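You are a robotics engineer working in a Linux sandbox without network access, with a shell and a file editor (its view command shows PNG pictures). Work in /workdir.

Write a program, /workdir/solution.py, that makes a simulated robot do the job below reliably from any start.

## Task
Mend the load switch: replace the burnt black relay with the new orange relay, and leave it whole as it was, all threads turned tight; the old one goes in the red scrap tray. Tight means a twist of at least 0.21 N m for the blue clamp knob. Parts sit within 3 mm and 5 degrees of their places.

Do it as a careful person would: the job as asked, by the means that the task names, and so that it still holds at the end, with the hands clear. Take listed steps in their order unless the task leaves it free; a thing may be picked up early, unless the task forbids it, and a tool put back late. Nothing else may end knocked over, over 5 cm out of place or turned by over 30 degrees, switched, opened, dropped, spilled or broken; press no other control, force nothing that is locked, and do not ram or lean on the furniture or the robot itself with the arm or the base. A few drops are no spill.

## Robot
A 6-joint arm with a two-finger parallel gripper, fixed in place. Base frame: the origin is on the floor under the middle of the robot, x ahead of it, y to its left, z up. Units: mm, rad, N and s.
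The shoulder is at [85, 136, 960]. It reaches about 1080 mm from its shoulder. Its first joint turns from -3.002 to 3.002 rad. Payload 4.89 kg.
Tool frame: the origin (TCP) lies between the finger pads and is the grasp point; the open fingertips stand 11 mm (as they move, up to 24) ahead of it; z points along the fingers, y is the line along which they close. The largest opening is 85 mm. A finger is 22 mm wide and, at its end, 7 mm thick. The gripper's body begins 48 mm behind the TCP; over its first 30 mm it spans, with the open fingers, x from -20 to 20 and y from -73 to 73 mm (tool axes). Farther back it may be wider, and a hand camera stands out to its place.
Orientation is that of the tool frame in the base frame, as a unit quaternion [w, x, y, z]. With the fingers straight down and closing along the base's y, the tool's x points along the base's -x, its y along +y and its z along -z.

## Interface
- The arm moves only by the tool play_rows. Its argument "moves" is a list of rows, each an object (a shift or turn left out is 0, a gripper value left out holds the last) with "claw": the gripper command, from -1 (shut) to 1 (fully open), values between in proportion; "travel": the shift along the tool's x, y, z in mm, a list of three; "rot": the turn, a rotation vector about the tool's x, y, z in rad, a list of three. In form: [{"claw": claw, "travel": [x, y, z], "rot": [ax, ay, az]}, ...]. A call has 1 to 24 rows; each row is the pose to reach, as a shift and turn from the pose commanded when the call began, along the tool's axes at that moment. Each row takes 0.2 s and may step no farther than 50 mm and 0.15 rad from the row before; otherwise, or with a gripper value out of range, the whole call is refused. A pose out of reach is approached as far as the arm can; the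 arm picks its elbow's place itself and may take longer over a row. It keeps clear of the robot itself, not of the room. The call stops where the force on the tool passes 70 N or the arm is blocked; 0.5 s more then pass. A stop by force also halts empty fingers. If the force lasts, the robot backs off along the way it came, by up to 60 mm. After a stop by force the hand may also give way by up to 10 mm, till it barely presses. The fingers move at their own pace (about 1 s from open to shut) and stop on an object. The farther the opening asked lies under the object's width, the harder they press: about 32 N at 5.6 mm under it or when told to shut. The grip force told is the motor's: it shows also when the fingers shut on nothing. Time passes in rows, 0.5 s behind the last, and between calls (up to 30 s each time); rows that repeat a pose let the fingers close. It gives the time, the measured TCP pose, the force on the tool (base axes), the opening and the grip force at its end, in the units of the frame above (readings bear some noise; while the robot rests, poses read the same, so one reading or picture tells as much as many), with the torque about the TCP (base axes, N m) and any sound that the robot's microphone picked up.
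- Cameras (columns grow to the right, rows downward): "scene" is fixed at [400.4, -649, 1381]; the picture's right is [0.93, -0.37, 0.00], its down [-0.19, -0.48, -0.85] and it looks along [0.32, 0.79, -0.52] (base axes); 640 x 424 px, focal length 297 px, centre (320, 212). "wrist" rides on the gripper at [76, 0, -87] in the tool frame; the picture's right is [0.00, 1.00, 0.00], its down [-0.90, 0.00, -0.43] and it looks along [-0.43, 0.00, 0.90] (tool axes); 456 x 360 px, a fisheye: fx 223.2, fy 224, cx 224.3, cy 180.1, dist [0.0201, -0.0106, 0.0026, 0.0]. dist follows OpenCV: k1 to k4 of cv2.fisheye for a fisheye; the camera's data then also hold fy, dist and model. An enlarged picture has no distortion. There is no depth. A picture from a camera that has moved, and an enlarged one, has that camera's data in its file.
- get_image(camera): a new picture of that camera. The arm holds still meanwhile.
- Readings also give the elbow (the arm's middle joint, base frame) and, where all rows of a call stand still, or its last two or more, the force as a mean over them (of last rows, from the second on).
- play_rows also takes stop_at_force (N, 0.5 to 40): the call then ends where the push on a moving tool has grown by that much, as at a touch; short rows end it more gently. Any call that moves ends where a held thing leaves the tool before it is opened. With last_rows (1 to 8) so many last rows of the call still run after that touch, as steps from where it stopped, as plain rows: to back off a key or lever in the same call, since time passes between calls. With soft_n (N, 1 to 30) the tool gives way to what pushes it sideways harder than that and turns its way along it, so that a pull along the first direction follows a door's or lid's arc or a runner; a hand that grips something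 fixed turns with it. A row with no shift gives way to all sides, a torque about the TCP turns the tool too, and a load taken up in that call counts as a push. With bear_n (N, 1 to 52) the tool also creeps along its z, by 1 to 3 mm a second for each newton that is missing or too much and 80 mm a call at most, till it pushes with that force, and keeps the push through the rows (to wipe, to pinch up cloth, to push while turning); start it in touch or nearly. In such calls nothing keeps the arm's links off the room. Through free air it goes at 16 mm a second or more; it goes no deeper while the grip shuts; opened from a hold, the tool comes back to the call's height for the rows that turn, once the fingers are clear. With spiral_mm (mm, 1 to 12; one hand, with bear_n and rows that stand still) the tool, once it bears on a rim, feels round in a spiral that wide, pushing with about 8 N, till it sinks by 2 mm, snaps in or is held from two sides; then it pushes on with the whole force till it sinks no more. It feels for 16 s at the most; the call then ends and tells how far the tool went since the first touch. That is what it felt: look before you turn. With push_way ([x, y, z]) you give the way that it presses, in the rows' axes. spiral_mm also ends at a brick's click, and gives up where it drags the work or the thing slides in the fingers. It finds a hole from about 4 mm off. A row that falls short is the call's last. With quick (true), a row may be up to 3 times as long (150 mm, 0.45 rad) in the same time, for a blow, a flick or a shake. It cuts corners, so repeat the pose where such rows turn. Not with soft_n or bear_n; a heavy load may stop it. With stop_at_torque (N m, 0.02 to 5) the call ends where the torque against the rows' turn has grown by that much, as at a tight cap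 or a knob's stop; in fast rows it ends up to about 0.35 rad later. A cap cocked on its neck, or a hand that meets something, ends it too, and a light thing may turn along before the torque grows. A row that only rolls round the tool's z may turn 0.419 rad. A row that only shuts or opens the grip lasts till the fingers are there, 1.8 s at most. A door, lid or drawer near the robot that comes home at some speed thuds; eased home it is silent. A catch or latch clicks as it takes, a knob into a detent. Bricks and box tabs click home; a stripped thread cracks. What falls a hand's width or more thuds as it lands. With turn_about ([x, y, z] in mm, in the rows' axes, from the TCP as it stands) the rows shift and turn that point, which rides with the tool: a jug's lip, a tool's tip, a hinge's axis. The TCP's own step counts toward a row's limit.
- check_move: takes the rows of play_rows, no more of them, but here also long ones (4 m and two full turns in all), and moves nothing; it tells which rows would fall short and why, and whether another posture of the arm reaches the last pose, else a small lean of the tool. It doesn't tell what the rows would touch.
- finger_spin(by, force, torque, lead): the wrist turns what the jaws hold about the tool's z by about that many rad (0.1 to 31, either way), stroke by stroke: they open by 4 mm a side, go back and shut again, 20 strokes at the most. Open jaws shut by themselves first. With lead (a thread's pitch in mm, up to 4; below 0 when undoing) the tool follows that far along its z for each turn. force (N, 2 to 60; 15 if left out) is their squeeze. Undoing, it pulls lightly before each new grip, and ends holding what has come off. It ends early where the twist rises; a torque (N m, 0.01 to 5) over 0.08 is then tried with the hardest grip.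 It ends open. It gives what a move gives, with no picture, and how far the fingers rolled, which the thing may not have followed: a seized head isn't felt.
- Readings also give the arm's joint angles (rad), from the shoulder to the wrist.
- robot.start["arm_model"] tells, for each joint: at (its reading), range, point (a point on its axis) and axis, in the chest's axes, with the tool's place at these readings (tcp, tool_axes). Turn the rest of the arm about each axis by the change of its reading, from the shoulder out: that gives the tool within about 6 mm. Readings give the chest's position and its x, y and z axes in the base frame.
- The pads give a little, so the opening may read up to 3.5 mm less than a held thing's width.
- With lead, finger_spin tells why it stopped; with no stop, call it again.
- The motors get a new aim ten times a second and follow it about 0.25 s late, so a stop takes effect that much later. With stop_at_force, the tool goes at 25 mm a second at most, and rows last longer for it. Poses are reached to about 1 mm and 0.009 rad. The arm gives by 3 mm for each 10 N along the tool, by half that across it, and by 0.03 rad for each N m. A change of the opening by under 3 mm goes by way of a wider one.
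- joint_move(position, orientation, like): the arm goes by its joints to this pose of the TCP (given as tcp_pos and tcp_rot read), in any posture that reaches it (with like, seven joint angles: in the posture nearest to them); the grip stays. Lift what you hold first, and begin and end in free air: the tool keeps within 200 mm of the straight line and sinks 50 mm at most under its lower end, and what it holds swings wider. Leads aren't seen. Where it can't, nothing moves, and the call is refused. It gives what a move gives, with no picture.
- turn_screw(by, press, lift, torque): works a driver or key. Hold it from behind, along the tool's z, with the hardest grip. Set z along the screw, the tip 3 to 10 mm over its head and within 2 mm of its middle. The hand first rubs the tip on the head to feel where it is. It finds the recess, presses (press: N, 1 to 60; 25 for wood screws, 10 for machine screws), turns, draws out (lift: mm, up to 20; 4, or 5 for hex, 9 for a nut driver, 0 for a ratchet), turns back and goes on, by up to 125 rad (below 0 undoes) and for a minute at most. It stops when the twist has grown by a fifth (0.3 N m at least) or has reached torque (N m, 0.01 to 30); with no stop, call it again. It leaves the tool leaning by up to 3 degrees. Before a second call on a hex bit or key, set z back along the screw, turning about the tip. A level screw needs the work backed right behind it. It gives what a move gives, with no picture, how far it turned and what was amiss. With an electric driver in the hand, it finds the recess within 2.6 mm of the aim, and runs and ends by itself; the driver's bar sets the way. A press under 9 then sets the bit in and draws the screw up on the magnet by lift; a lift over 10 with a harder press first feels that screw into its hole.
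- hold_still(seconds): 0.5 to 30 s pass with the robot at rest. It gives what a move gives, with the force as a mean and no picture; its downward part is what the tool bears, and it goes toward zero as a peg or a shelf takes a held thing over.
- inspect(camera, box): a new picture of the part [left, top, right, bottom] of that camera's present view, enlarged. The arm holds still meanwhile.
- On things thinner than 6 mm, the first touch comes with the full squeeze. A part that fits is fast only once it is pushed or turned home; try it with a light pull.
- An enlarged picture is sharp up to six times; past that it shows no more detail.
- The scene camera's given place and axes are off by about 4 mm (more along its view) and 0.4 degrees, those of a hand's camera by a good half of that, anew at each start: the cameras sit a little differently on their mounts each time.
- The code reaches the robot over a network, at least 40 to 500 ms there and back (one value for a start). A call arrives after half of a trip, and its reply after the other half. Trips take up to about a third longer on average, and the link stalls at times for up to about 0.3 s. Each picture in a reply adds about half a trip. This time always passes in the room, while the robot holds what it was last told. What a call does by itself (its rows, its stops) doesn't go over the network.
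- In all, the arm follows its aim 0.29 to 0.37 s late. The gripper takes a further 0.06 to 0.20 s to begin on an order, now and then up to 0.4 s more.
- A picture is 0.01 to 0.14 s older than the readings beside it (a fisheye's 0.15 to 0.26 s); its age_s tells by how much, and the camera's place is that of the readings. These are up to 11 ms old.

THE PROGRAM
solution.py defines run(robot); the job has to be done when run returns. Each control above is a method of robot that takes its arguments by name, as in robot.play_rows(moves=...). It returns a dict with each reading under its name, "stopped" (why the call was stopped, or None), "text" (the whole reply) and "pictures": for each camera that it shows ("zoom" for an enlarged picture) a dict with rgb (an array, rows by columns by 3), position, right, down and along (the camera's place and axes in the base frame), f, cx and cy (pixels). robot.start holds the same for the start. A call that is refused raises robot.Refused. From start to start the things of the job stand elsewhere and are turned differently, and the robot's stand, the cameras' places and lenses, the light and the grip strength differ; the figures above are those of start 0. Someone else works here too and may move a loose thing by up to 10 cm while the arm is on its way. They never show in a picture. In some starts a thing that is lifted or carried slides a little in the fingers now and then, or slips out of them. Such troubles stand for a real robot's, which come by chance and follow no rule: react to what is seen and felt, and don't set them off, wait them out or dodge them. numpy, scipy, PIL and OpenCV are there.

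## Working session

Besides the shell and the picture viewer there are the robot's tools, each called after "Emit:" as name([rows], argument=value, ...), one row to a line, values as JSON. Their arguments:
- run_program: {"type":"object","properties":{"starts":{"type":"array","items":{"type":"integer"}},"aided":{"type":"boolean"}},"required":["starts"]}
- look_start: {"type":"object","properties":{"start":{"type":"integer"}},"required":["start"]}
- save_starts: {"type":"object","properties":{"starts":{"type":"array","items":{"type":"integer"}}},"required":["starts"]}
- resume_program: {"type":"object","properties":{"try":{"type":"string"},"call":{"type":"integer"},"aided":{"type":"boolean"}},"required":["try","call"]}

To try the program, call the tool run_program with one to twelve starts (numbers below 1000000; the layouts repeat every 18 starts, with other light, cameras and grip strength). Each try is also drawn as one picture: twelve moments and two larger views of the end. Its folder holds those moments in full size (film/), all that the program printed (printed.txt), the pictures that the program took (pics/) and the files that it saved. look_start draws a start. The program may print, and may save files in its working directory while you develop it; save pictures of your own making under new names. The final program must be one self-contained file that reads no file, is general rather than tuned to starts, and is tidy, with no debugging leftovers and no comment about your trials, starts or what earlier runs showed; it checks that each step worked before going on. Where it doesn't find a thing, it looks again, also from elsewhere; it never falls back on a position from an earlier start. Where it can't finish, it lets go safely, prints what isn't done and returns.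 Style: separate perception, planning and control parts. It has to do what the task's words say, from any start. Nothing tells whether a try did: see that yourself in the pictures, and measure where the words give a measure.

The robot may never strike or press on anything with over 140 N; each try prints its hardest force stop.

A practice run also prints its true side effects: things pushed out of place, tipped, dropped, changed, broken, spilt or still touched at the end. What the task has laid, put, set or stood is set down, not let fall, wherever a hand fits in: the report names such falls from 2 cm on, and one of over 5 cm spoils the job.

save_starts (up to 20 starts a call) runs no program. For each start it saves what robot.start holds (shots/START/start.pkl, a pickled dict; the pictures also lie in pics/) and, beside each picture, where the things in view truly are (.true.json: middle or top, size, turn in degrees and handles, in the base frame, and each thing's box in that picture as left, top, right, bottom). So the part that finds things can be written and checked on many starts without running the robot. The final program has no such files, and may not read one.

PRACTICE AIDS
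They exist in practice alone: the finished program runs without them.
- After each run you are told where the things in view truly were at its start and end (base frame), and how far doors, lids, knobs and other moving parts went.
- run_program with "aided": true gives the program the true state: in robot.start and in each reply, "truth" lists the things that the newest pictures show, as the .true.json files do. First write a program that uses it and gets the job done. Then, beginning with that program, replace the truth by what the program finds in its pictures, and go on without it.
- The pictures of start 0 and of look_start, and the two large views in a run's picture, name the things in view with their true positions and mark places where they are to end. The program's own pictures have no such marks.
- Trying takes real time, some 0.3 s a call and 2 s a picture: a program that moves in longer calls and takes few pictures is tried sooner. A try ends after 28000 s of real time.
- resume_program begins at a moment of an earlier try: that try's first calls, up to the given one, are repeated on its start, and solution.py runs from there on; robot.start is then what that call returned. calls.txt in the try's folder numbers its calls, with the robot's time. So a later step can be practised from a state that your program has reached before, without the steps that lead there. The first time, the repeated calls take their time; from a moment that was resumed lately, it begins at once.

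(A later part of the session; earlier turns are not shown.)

Emit:
run_program(starts=[200,201,202,203,204,205,206,208,210,211,213,214], aided=true)

```text
start 200: the program ran to its end; ended at 500 s after 212 calls; force stops 0; side effects: none; picture: runs/028_start200/film.png
truly, at the start (base frame, mm): clamp bar middle [668.0, 484.0, 874.0], turned -45.0 degrees; orange relay middle [629.0, 524.0, 852.0], turned -45.0 degrees; orange relay middle [652.0, 501.0, 852.0], turned -45.0 degrees; orange relay middle [458.0, 575.0, 817.0], turned 53.0 degrees; orange relay middle [708.0, 445.0, 852.0], turned -45.0 degrees; blue clamp knob middle [668.0, 484.0, 887.0], turned -45.0 degrees; burnt black relay middle [684.0, 468.0, 852.0], turned -45.0 degrees; red scrap tray top [831.0, 322.0, 804.0], turned -45.0 degrees; blue spares tray middle [513.0, 640.0, 805.0], turned -45.0 degrees
truly, at the end (base frame, mm): clamp bar middle [667.0, 485.0, 874.0], turned -46.0 degrees; orange relay middle [628.0, 524.0, 852.0], turned -45.0 degrees; orange relay middle [652.0, 500.0, 852.0], turned -45.0 degrees; orange relay middle [684.0, 468.0, 852.0], turned 135.0 degrees; orange relay middle [708.0, 444.0, 852.0], turned -45.0 degrees; blue clamp knob middle [668.0, 484.0, 887.0], turned -1.0 degrees; burnt black relay middle [827.0, 321.0, 821.0], turned -45.0 degrees; red scrap tray top [831.0, 322.0, 804.0], turned -45.0 degrees; load switch middle [668.0, 484.0, 845.0], turned -45.0 degrees; spare radio module with the yellow sticker middle [716.0, 624.0, 807.0], turned -48.0 degrees; spare radio module with the orange sticker middle [752.0, 655.0, 807.0], turned -44.0 degrees; black module tray middle [750.0, 658.0, 804.0], turned -45.0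 degrees; coin cell tester middle [863.0, 537.0, 811.0], turned -45.0 degrees; blue spares tray middle [513.0, 640.0, 805.0], turned -45.0 degrees; red scrap tray middle [831.0, 322.0, 805.0], turned -45.0 degrees; spare radio module with the blue sticker middle [787.0, 687.0, 807.0], turned -40.0 degrees
truly, parts that move: jig clamp turns from 0 (shut) to 105 (open) degrees: 105 at the start, 105 to 105 on the way, 105 at the end
The knob is tight with 0.35 N m.
The switch is mended.
END t 499.8 calls 212 pics 29

start 201: the program ran to its end; ended at 470 s after 212 calls; force stops 0; side effects: none; picture: runs/028_start201/film.png
truly, at the start (base frame, mm): clamp bar middle [633.0, 590.0, 874.0], turned -45.0 degrees; orange relay middle [593.0, 630.0, 852.0], turned -45.0 degrees; orange relay middle [617.0, 607.0, 852.0], turned -45.0 degrees; orange relay middle [359.0, 717.0, 817.0], turned 128.0 degrees; orange relay middle [672.0, 551.0, 852.0], turned -45.0 degrees; blue clamp knob middle [633.0, 590.0, 887.0], turned -45.0 degrees; burnt black relay middle [649.0, 574.0, 852.0], turned -45.0 degrees; red scrap tray top [795.0, 428.0, 804.0], turned -45.0 degrees; red scrap tray middle [795.0, 428.0, 805.0], turned -45.0 degrees; load switch middle [633.0, 590.0, 845.0], turned -45.0 degrees
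truly, at the end (base frame, mm): clamp bar middle [633.0, 590.0, 874.0], turned -46.0 degrees; orange relay middle [593.0, 630.0, 851.0], turned -45.0 degrees; orange relay middle [616.0, 606.0, 852.0], turned -45.0 degrees; orange relay middle [649.0, 573.0, 852.0], turned 135.0 degrees; orange relay middle [672.0, 550.0, 852.0], turned -45.0 degrees; blue clamp knob middle [633.0, 590.0, 887.0], turned -16.0 degrees; burnt black relay middle [792.0, 426.0, 821.0], turned -45.0 degrees; red scrap tray top [796.0, 428.0, 804.0], turned -45.0 degrees; load switch middle [633.0, 590.0, 845.0], turned -45.0 degrees; spare radio module with the yellow sticker middle [681.0, 730.0, 807.0], turned -48.0 degrees; spare radio module with the orange sticker middle [716.0, 762.0, 807.0], turned -44.0 degrees; black module tray middle [714.0, 764.0, 804.0], turned -45.0 degrees; coin cell tester middle [827.0, 643.0, 811.0], turned -45.0 degrees; blue spares tray middle [477.0, 746.0, 805.0], turned -45.0 degrees; red scrap tray middle [796.0, 428.0, 805.0], turned -45.0 degrees; spare radio module with the blue sticker middle [752.0, 793.0, 807.0], turned -40.0 degrees
truly, parts that move: START key slides from 0 (shut) to 2 (open) mm: -0 at the start, -0 to -0 on the way, -0 at the end; jig turn catch turns from 0 (shut) to 90 (open) degrees: 90 at the start, 90 to 90 on the way, 90 at the end
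The knob is tight with 0.46 N m.
The switch is mended.
END t 470.0 calls 212 pics 29

start 202: the program ran to its end; ended at 476 s after 216 calls; force stops 0; side effects: none; picture: runs/028_start202/film.png
truly, at the start (base frame, mm): clamp bar middle [598.0, 484.0, 874.0], turned -45.0 degrees; orange relay middle [558.0, 524.0, 852.0], turned -45.0 degrees; orange relay middle [581.0, 501.0, 852.0], turned -45.0 degrees; orange relay middle [434.0, 701.0, 817.0], turned -174.0 degrees; orange relay middle [637.0, 445.0, 852.0], turned -45.0 degrees; blue clamp knob middle [598.0, 484.0, 887.0], turned -45.0 degrees; burnt black relay middle [614.0, 468.0, 852.0], turned -45.0 degrees; red scrap tray top [760.0, 322.0, 804.0], turned -45.0 degrees; load switch middle [598.0, 484.0, 845.0], turned -45.0 degrees; red scrap tray middle [760.0, 322.0, 805.0], turned -45.0 degrees; blue spares tray middle [404.0, 624.0, 805.0], turned -79.0 degrees; spare radio module with the yellow sticker middle [646.0, 624.0, 807.0], turned -48.0 degrees; coin cell tester middle [792.0, 537.0, 811.0], turned -45.0 degrees; spare radio module with the orange sticker middle [681.0, 655.0, 807.0], turned -44.0 degrees; black module tray middle [679.0, 658.0, 804.0], turned -45.0 degrees
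truly, at the end (base frame, mm): clamp bar middle [597.0, 484.0, 874.0], turned -45.0 degrees; orange relay middle [558.0, 524.0, 851.0], turned -45.0 degrees; orange relay middle [581.0, 500.0, 852.0], turned -45.0 degrees; orange relay middle [614.0, 468.0, 852.0], turned -45.0 degrees; orange relay middle [637.0, 444.0, 852.0], turned -45.0 degrees; blue clamp knob middle [597.0, 484.0, 887.0], turned -5.0 degrees; burnt black relay middle [756.0, 319.0, 821.0], turned -45.0 degrees; red scrap tray top [760.0, 322.0, 804.0], turned -45.0 degrees; load switch middle [597.0, 484.0, 845.0], turned -45.0 degrees; spare radio module with the yellow sticker middle [646.0, 624.0, 807.0], turned -48.0 degrees; spare radio module with the orange sticker middle [681.0, 655.0, 807.0], turned -44.0 degrees; black module tray middle [679.0, 658.0, 804.0], turned -45.0 degrees; coin cell tester middle [792.0, 537.0, 811.0], turned -45.0 degrees; red scrap tray middle [760.0, 322.0, 805.0], turned -45.0 degrees; spare radio module with the blue sticker middle [716.0, 687.0, 807.0], turned -40.0 degrees; blue spares tray middle [404.0, 624.0, 805.0], turned -79.0 degrees
truly, parts that move: tester contact arm turns from -40 (shut) to 0 (open) degrees: -40 at the start, -40 to -40 on the way, -40 at the end; jig clamp turns from 0 (shut) to 105 (open) degrees: 105 at the start, 105 to 105 on the way, 105 at the end
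The knob is tight with 0.37 N m.
The switch is mended.
END t 475.8 calls 216 pics 31

start 203: the program ran to its end; ended at 548 s after 229 calls; force stops 0; side effects: none; picture: runs/028_start203/film.png
truly, at the start (base frame, mm): clamp bar middle [562.0, 661.0, 874.0], turned -45.0 degrees; orange relay middle [523.0, 701.0, 852.0], turned -45.0 degrees; orange relay middle [546.0, 677.0, 852.0], turned -45.0 degrees; orange relay middle [594.0, 487.0, 817.0], turned 122.0 degrees; orange relay middle [602.0, 622.0, 852.0], turned -45.0 degrees; blue clamp knob middle [562.0, 661.0, 887.0], turned -45.0 degrees; burnt black relay middle [578.0, 645.0, 852.0], turned -45.0 degrees; red scrap tray top [725.0, 499.0, 804.0], turned -45.0 degrees; red scrap tray middle [725.0, 499.0, 805.0], turned -45.0 degrees
truly, at the end (base frame, mm): clamp bar middle [562.0, 660.0, 874.0], turned -45.0 degrees; orange relay middle [522.0, 700.0, 851.0], turned -45.0 degrees; orange relay middle [546.0, 677.0, 852.0], turned -45.0 degrees; orange relay middle [578.0, 645.0, 852.0], turned 135.0 degrees; orange relay middle [602.0, 621.0, 852.0], turned -45.0 degrees; blue clamp knob middle [562.0, 661.0, 887.0], turned -62.0 degrees; burnt black relay middle [721.0, 497.0, 821.0], turned -45.0 degrees; red scrap tray top [725.0, 499.0, 804.0], turned -45.0 degrees; load switch middle [562.0, 661.0, 845.0], turned -45.0 degrees; spare radio module with the yellow sticker middle [610.0, 801.0, 807.0], turned -48.0 degrees; spare radio module with the orange sticker middle [646.0, 832.0, 807.0], turned -44.0 degrees; black module tray middle [643.0, 834.0, 804.0], turned -45.0 degrees; coin cell tester middle [757.0, 714.0, 811.0], turned -45.0 degrees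; blue spares tray middle [407.0, 817.0, 805.0], turned -45.0 degrees; red scrap tray middle [725.0, 499.0, 805.0], turned -45.0 degrees; spare radio module with the blue sticker middle [681.0, 863.0, 807.0], turned -40.0 degrees
truly, parts that move: tester contact arm turns from -40 (shut) to 0 (open) degrees: -40 at the start, -40 to -40 on the way, -40 at the end; START key slides from 0 (shut) to 2 (open) mm: -0 at the start, -0 to -0 on the way, -0 at the end
mount knob: the knob is no longer where it was
The knob is tight with 0.36 N m.
The switch is mended.
END t 547.1 calls 229 pics 33

start 204: the program ran to its end; ended at 464 s after 213 calls; force stops 0; side effects: none; picture: runs/028_start204/film.png
truly, at the start (base frame, mm): clamp bar middle [633.0, 520.0, 874.0], turned -45.0 degrees; orange relay middle [593.0, 559.0, 852.0], turned -45.0 degrees; orange relay middle [617.0, 536.0, 852.0], turned -45.0 degrees; orange relay middle [485.0, 555.0, 817.0], turned 93.0 degrees; orange relay middle [672.0, 480.0, 852.0], turned -45.0 degrees; blue clamp knob middle [633.0, 520.0, 887.0], turned -45.0 degrees; burnt black relay middle [649.0, 503.0, 852.0], turned -45.0 degrees; red scrap tray top [795.0, 357.0, 804.0], turned -45.0 degrees
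truly, at the end (base frame, mm): clamp bar middle [632.0, 518.0, 874.0], turned -46.0 degrees; orange relay middle [594.0, 559.0, 851.0], turned -46.0 degrees; orange relay middle [617.0, 536.0, 852.0], turned -46.0 degrees; orange relay middle [649.0, 503.0, 852.0], turned 134.0 degrees; orange relay middle [672.0, 479.0, 852.0], turned -46.0 degrees; blue clamp knob middle [633.0, 519.0, 887.0], turned -19.0 degrees; burnt black relay middle [792.0, 356.0, 821.0], turned -45.0 degrees; red scrap tray top [795.0, 357.0, 804.0], turned -45.0 degrees; load switch middle [633.0, 519.0, 845.0], turned -46.0 degrees; spare radio module with the yellow sticker middle [681.0, 660.0, 807.0], turned -48.0 degrees; spare radio module with the orange sticker middle [716.0, 691.0, 807.0], turned -44.0 degrees; black module tray middle [714.0, 693.0, 804.0], turned -45.0 degrees; coin cell tester middle [827.0, 573.0, 811.0], turned -45.0 degrees; blue spares tray middle [477.0, 675.0, 805.0], turned -45.0 degrees; red scrap tray middle [795.0, 357.0, 805.0], turned -45.0 degrees; spare radio module with the blue sticker middle [752.0, 722.0, 807.0], turned -40.0 degrees
truly, parts that move: tester contact arm turns from -40 (shut) to 0 (open) degrees: -40 at the start, -40 to -40 on the way, -40 at the end; START key slides from 0 (shut) to 2 (open) mm: -0 at the start, -0 to -0 on the way, -0 at the end
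The knob is tight with 0.43 N m.
The switch is mended.
END t 463.7 calls 213 pics 29

start 205: the program ran to its end; ended at 457 s after 211 calls; force stops 0; side effects: none; picture: runs/028_start205/film.png
truly, at the start (base frame, mm): clamp bar middle [562.0, 591.0, 874.0], turned -45.0 degrees; orange relay middle [522.0, 630.0, 852.0], turned -45.0 degrees; orange relay middle [546.0, 607.0, 852.0], turned -45.0 degrees; orange relay middle [489.0, 706.0, 817.0], turned 61.0 degrees; orange relay middle [602.0, 551.0, 852.0], turned -45.0 degrees; blue clamp knob middle [562.0, 591.0, 887.0], turned -45.0 degrees; burnt black relay middle [578.0, 574.0, 852.0], turned -45.0 degrees; red scrap tray top [725.0, 428.0, 804.0], turned -45.0 degrees
truly, at the end (base frame, mm): clamp bar middle [562.0, 590.0, 874.0], turned -45.0 degrees; orange relay middle [522.0, 630.0, 851.0], turned -45.0 degrees; orange relay middle [546.0, 606.0, 852.0], turned -45.0 degrees; orange relay middle [578.0, 574.0, 852.0], turned 135.0 degrees; orange relay middle [601.0, 550.0, 852.0], turned -45.0 degrees; blue clamp knob middle [562.0, 590.0, 887.0], turned -19.0 degrees; burnt black relay middle [723.0, 427.0, 821.0], turned -45.0 degrees; red scrap tray top [725.0, 428.0, 804.0], turned -45.0 degrees; load switch middle [562.0, 590.0, 845.0], turned -45.0 degrees; spare radio module with the yellow sticker middle [610.0, 731.0, 807.0], turned -48.0 degrees; spare radio module with the orange sticker middle [645.0, 762.0, 807.0], turned -44.0 degrees; black module tray middle [643.0, 764.0, 804.0], turned -45.0 degrees; coin cell tester middle [756.0, 644.0, 811.0], turned -45.0 degrees; blue spares tray middle [406.0, 746.0, 805.0], turned -45.0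 degrees; red scrap tray middle [725.0, 428.0, 805.0], turned -45.0 degrees; spare radio module with the blue sticker middle [681.0, 793.0, 807.0], turned -40.0 degrees
truly, parts that move: tester contact arm turns from -40 (shut) to 0 (open) degrees: -40 at the start, -40 to -40 on the way, -40 at the end; START key slides from 0 (shut) to 2 (open) mm: -0 at the start, -0 to -0 on the way, -0 at the end
The knob is tight with 0.43 N m.
The switch is mended.
END t 456.5 calls 211 pics 29

start 206: the program ran to its end; ended at 472 s after 206 calls; force stops 0; side effects: none; picture: runs/028_start206/film.png
truly, at the start (base frame, mm): clamp bar middle [598.0, 555.0, 874.0], turned -45.0 degrees; orange relay middle [558.0, 595.0, 852.0], turned -45.0 degrees; orange relay middle [581.0, 571.0, 852.0], turned -45.0 degrees; orange relay middle [462.0, 807.0, 817.0], turned -96.0 degrees; orange relay middle [637.0, 515.0, 852.0], turned -45.0 degrees; blue clamp knob middle [598.0, 555.0, 887.0], turned -45.0 degrees; burnt black relay middle [614.0, 539.0, 852.0], turned -45.0 degrees; red scrap tray top [760.0, 392.0, 804.0], turned -45.0 degrees; blue spares tray middle [442.0, 711.0, 805.0], turned -45.0 degrees
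truly, at the end (base frame, mm): clamp bar middle [598.0, 555.0, 874.0], turned -45.0 degrees; orange relay middle [558.0, 594.0, 851.0], turned -45.0 degrees; orange relay middle [581.0, 571.0, 852.0], turned -45.0 degrees; orange relay middle [614.0, 539.0, 852.0], turned -45.0 degrees; orange relay middle [637.0, 515.0, 852.0], turned -45.0 degrees; blue clamp knob middle [597.0, 555.0, 887.0], turned -9.0 degrees; burnt black relay middle [757.0, 391.0, 821.0], turned -45.0 degrees; red scrap tray top [760.0, 392.0, 804.0], turned -45.0 degrees; load switch middle [597.0, 555.0, 845.0], turned -45.0 degrees; spare radio module with the yellow sticker middle [646.0, 695.0, 807.0], turned -48.0 degrees; spare radio module with the orange sticker middle [681.0, 726.0, 807.0], turned -44.0 degrees; black module tray middle [679.0, 728.0, 804.0], turned -45.0 degrees; coin cell tester middle [792.0, 608.0, 811.0], turned -45.0 degrees; blue spares tray middle [442.0, 711.0, 805.0], turned -45.0 degrees; red scrap tray middle [760.0, 392.0, 805.0], turned -45.0 degrees; spare radio module with the blue sticker middle [716.0, 757.0, 807.0], turned -40.0 degrees
truly, parts that move: tester contact arm turns from -40 (shut) to 0 (open) degrees: -40 at the start, -40 to -40 on the way, -40 at the end; jig clamp turns from 0 (shut) to 105 (open) degrees: 105 at the start, 105 to 105 on the way, 105 at the end
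The knob is tight with 0.38 N m.
The switch is mended.
END t 471.8 calls 206 pics 29

start 208: the program ran to its end; ended at 552 s after 231 calls; force stops 0; side effects: none; picture: runs/028_start208/film.png
truly, at the start (base frame, mm): clamp bar middle [739.0, 555.0, 874.0], turned -45.0 degrees; orange relay middle [699.0, 595.0, 852.0], turned -45.0 degrees; orange relay middle [722.0, 572.0, 852.0], turned -45.0 degrees; orange relay middle [641.0, 776.0, 817.0], turned 34.0 degrees; orange relay middle [778.0, 516.0, 852.0], turned -45.0 degrees; blue clamp knob middle [739.0, 555.0, 887.0], turned -45.0 degrees; burnt black relay middle [755.0, 539.0, 852.0], turned -45.0 degrees; red scrap tray top [901.0, 393.0, 804.0], turned -45.0 degrees
truly, at the end (base frame, mm): clamp bar middle [739.0, 555.0, 874.0], turned -45.0 degrees; orange relay middle [699.0, 595.0, 852.0], turned -45.0 degrees; orange relay middle [722.0, 571.0, 852.0], turned -45.0 degrees; orange relay middle [755.0, 539.0, 852.0], turned 135.0 degrees; orange relay middle [778.0, 516.0, 852.0], turned -45.0 degrees; blue clamp knob middle [738.0, 555.0, 887.0], turned -6.0 degrees; burnt black relay middle [879.0, 377.0, 821.0], turned -45.0 degrees; red scrap tray top [901.0, 393.0, 804.0], turned -45.0 degrees; load switch middle [738.0, 555.0, 845.0], turned -45.0 degrees; spare radio module with the yellow sticker middle [787.0, 695.0, 807.0], turned -48.0 degrees; spare radio module with the orange sticker middle [822.0, 727.0, 807.0], turned -44.0 degrees; black module tray middle [820.0, 729.0, 804.0], turned -45.0 degrees; coin cell tester middle [933.0, 608.0, 811.0], turned -45.0 degrees; blue spares tray middle [583.0, 711.0, 805.0], turned -45.0 degrees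; red scrap tray middle [901.0, 393.0, 805.0], turned -45.0 degrees; spare radio module with the blue sticker middle [857.0, 758.0, 807.0], turned -40.0 degrees
truly, parts that move: tester contact arm turns from -40 (shut) to 0 (open) degrees: -40 at the start, -40 to -40 on the way, -40 at the end; jig clamp turns from 0 (shut) to 105 (open) degrees: 105 at the start, 105 to 105 on the way, 105 at the end; METER key slides from 0 (shut) to 2 (open) mm: -0 at the start, -0 to -0 on the way, -0 at the end; top drawer unit drawer slides from 0 (shut) to 455 (open) mm: 0 at the start, 0 to 0 on the way, 0 at the end
The knob is tight with 0.38 N m.
The switch is mended.
END t 551.4 calls 231 pics 32

start 210: the program ran to its end; ended at 419 s after 206 calls; force stops 0; side effects: none; picture: runs/028_start210/film.png
truly, at the start (base frame, mm): clamp bar middle [704.0, 590.0, 874.0], turned -45.0 degrees; orange relay middle [664.0, 630.0, 852.0], turned -45.0 degrees; orange relay middle [687.0, 607.0, 852.0], turned -45.0 degrees; orange relay middle [589.0, 566.0, 817.0], turned 3.0 degrees; orange relay middle [743.0, 551.0, 852.0], turned -45.0 degrees; blue clamp knob middle [704.0, 590.0, 887.0], turned -45.0 degrees; burnt black relay middle [720.0, 574.0, 852.0], turned -45.0 degrees; red scrap tray top [866.0, 428.0, 804.0], turned -45.0 degrees
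truly, at the end (base frame, mm): clamp bar middle [704.0, 589.0, 874.0], turned -45.0 degrees; orange relay middle [664.0, 630.0, 851.0], turned -45.0 degrees; orange relay middle [687.0, 607.0, 852.0], turned -45.0 degrees; orange relay middle [720.0, 574.0, 852.0], turned 135.0 degrees; orange relay middle [743.0, 551.0, 852.0], turned -45.0 degrees; blue clamp knob middle [704.0, 590.0, 887.0], turned 4.0 degrees; burnt black relay middle [852.0, 428.0, 821.0], turned -45.0 degrees; red scrap tray top [866.0, 428.0, 804.0], turned -45.0 degrees; load switch middle [704.0, 590.0, 845.0], turned -45.0 degrees; spare radio module with the yellow sticker middle [752.0, 730.0, 807.0], turned -48.0 degrees; spare radio module with the orange sticker middle [787.0, 762.0, 807.0], turned -44.0 degrees; black module tray middle [785.0, 764.0, 804.0], turned -45.0 degrees; coin cell tester middle [898.0, 643.0, 811.0], turned -45.0 degrees; blue spares tray middle [548.0, 746.0, 805.0], turned -45.0 degrees; red scrap tray middle [866.0, 428.0, 805.0], turned -45.0 degrees; spare radio module with the blue sticker middle [822.0, 793.0, 807.0], turned -40.0 degrees
truly, parts that move: START key slides from 0 (shut) to 2 (open) mm: -0 at the start, -0 to -0 on the way, -0 at the end
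The knob is tight with 0.37 N m.
The switch is mended.
END t 418.8 calls 206 pics 29

start 211: the program ran to its end; ended at 498 s after 210 calls; force stops 0; side effects: none; picture: runs/028_start211/film.png
truly, at the start (base frame, mm): clamp bar middle [562.0, 590.0, 874.0], turned -45.0 degrees; orange relay middle [523.0, 630.0, 852.0], turned -45.0 degrees; orange relay middle [546.0, 607.0, 852.0], turned -45.0 degrees; orange relay middle [490.0, 788.0, 821.0], turned -2.0 degrees; orange relay middle [602.0, 551.0, 852.0], turned -45.0 degrees; blue clamp knob middle [562.0, 590.0, 887.0], turned -45.0 degrees; burnt black relay middle [578.0, 574.0, 852.0], turned -45.0 degrees; red scrap tray top [725.0, 428.0, 804.0], turned -45.0 degrees; load switch middle [562.0, 590.0, 845.0], turned -45.0 degrees
truly, at the end (base frame, mm): clamp bar middle [561.0, 591.0, 874.0], turned -45.0 degrees; orange relay middle [522.0, 630.0, 852.0], turned -45.0 degrees; orange relay middle [546.0, 606.0, 852.0], turned -45.0 degrees; orange relay middle [578.0, 574.0, 852.0], turned -45.0 degrees; orange relay middle [602.0, 551.0, 852.0], turned -45.0 degrees; blue clamp knob middle [562.0, 590.0, 887.0], turned -18.0 degrees; burnt black relay middle [720.0, 427.0, 821.0], turned -45.0 degrees; red scrap tray top [725.0, 428.0, 804.0], turned -45.0 degrees; load switch middle [562.0, 590.0, 845.0], turned -45.0 degrees; spare radio module with the yellow sticker middle [610.0, 730.0, 807.0], turned -48.0 degrees; spare radio module with the orange sticker middle [646.0, 762.0, 807.0], turned -44.0 degrees; black module tray middle [643.0, 764.0, 804.0], turned -45.0 degrees; coin cell tester middle [757.0, 643.0, 811.0], turned -45.0 degrees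; red scrap tray middle [725.0, 428.0, 805.0], turned -45.0 degrees; spare radio module with the blue sticker middle [681.0, 793.0, 807.0], turned -40.0 degrees; blue spares tray middle [442.0, 795.0, 805.0], turned -54.0 degrees
truly, parts that move: jig clamp turns from 0 (shut) to 105 (open) degrees: 105 at the start, 105 to 105 on the way, 105 at the end
The knob is tight with 0.39 N m.
The switch is mended.
END t 497.1 calls 210 pics 29

start 213: the program ran to its end; ended at 453 s after 217 calls; force stops 0; side effects: none; picture: runs/028_start213/film.png
truly, at the start (base frame, mm): clamp bar middle [703.0, 591.0, 874.0], turned -45.0 degrees; orange relay middle [664.0, 630.0, 852.0], turned -45.0 degrees; orange relay middle [687.0, 607.0, 852.0], turned -45.0 degrees; orange relay middle [463.0, 797.0, 817.0], turned -9.0 degrees; orange relay middle [743.0, 551.0, 852.0], turned -45.0 degrees; blue clamp knob middle [703.0, 591.0, 887.0], turned -45.0 degrees; burnt black relay middle [720.0, 574.0, 852.0], turned -45.0 degrees; red scrap tray top [866.0, 428.0, 804.0], turned -45.0 degrees
truly, at the end (base frame, mm): clamp bar middle [704.0, 590.0, 874.0], turned -45.0 degrees; orange relay middle [664.0, 630.0, 852.0], turned -45.0 degrees; orange relay middle [687.0, 606.0, 852.0], turned -45.0 degrees; orange relay middle [720.0, 574.0, 852.0], turned -45.0 degrees; orange relay middle [743.0, 550.0, 852.0], turned -45.0 degrees; blue clamp knob middle [703.0, 590.0, 887.0], turned -11.0 degrees; burnt black relay middle [853.0, 426.0, 821.0], turned -45.0 degrees; red scrap tray top [866.0, 428.0, 804.0], turned -45.0 degrees; load switch middle [703.0, 590.0, 845.0], turned -45.0 degrees; spare radio module with the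 yellow sticker middle [751.0, 731.0, 807.0], turned -48.0 degrees; spare radio module with the orange sticker middle [787.0, 762.0, 807.0], turned -44.0 degrees; black module tray middle [785.0, 764.0, 804.0], turned -45.0 degrees; coin cell tester middle [898.0, 644.0, 811.0], turned -45.0 degrees; blue spares tray middle [548.0, 746.0, 805.0], turned -45.0 degrees; red scrap tray middle [866.0, 428.0, 805.0], turned -45.0 degrees; spare radio module with the blue sticker middle [822.0, 793.0, 807.0], turned -40.0 degrees
truly, parts that move: tester contact arm turns from -40 (shut) to 0 (open) degrees: -40 at the start, -40 to -40 on the way, -40 at the end; jig clamp turns from 0 (shut) to 105 (open) degrees: 105 at the start, 105 to 105 on the way, 105 at the end
The knob is tight with 0.42 N m.
The switch is mended.
END t 452.4 calls 217 pics 29

start 214: the program ran to its end; ended at 498 s after 215 calls; force stops 0; side effects: none; picture: runs/028_start214/film.png
truly, at the start (base frame, mm): clamp bar middle [562.0, 590.0, 874.0], turned -45.0 degrees; orange relay middle [523.0, 630.0, 852.0], turned -45.0 degrees; orange relay middle [546.0, 607.0, 852.0], turned -45.0 degrees; orange relay middle [376.0, 611.0, 817.0], turned -23.0 degrees; orange relay middle [602.0, 551.0, 852.0], turned -45.0 degrees; blue clamp knob middle [562.0, 590.0, 887.0], turned -45.0 degrees; burnt black relay middle [578.0, 574.0, 852.0], turned -45.0 degrees; red scrap tray top [725.0, 428.0, 804.0], turned -45.0 degrees; blue spares tray middle [407.0, 746.0, 805.0], turned -45.0 degrees; load switch middle [562.0, 590.0, 845.0], turned -45.0 degrees
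truly, at the end (base frame, mm): clamp bar middle [561.0, 590.0, 874.0], turned -45.0 degrees; orange relay middle [522.0, 630.0, 852.0], turned -45.0 degrees; orange relay middle [546.0, 606.0, 852.0], turned -45.0 degrees; orange relay middle [578.0, 574.0, 852.0], turned -45.0 degrees; orange relay middle [601.0, 550.0, 852.0], turned -45.0 degrees; blue clamp knob middle [562.0, 590.0, 887.0], turned -11.0 degrees; burnt black relay middle [721.0, 426.0, 821.0], turned -45.0 degrees; red scrap tray top [725.0, 428.0, 804.0], turned -45.0 degrees; load switch middle [562.0, 590.0, 845.0], turned -45.0 degrees; spare radio module with the yellow sticker middle [610.0, 730.0, 807.0], turned -48.0 degrees; spare radio module with the orange sticker middle [646.0, 762.0, 807.0], turned -44.0 degrees; black module tray middle [643.0, 764.0, 804.0], turned -45.0 degrees; coin cell tester middle [757.0, 643.0, 811.0], turned -45.0 degrees; blue spares tray middle [407.0, 746.0, 805.0], turned -45.0 degrees; red scrap tray middle [725.0, 428.0, 805.0], turned -45.0 degrees; spare radio module with the blue sticker middle [681.0, 793.0, 807.0], turned -40.0 degrees
The knob is tight with 0.38 N m.
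The switch is mended.
END t 497.5 calls 215 pics 29
```

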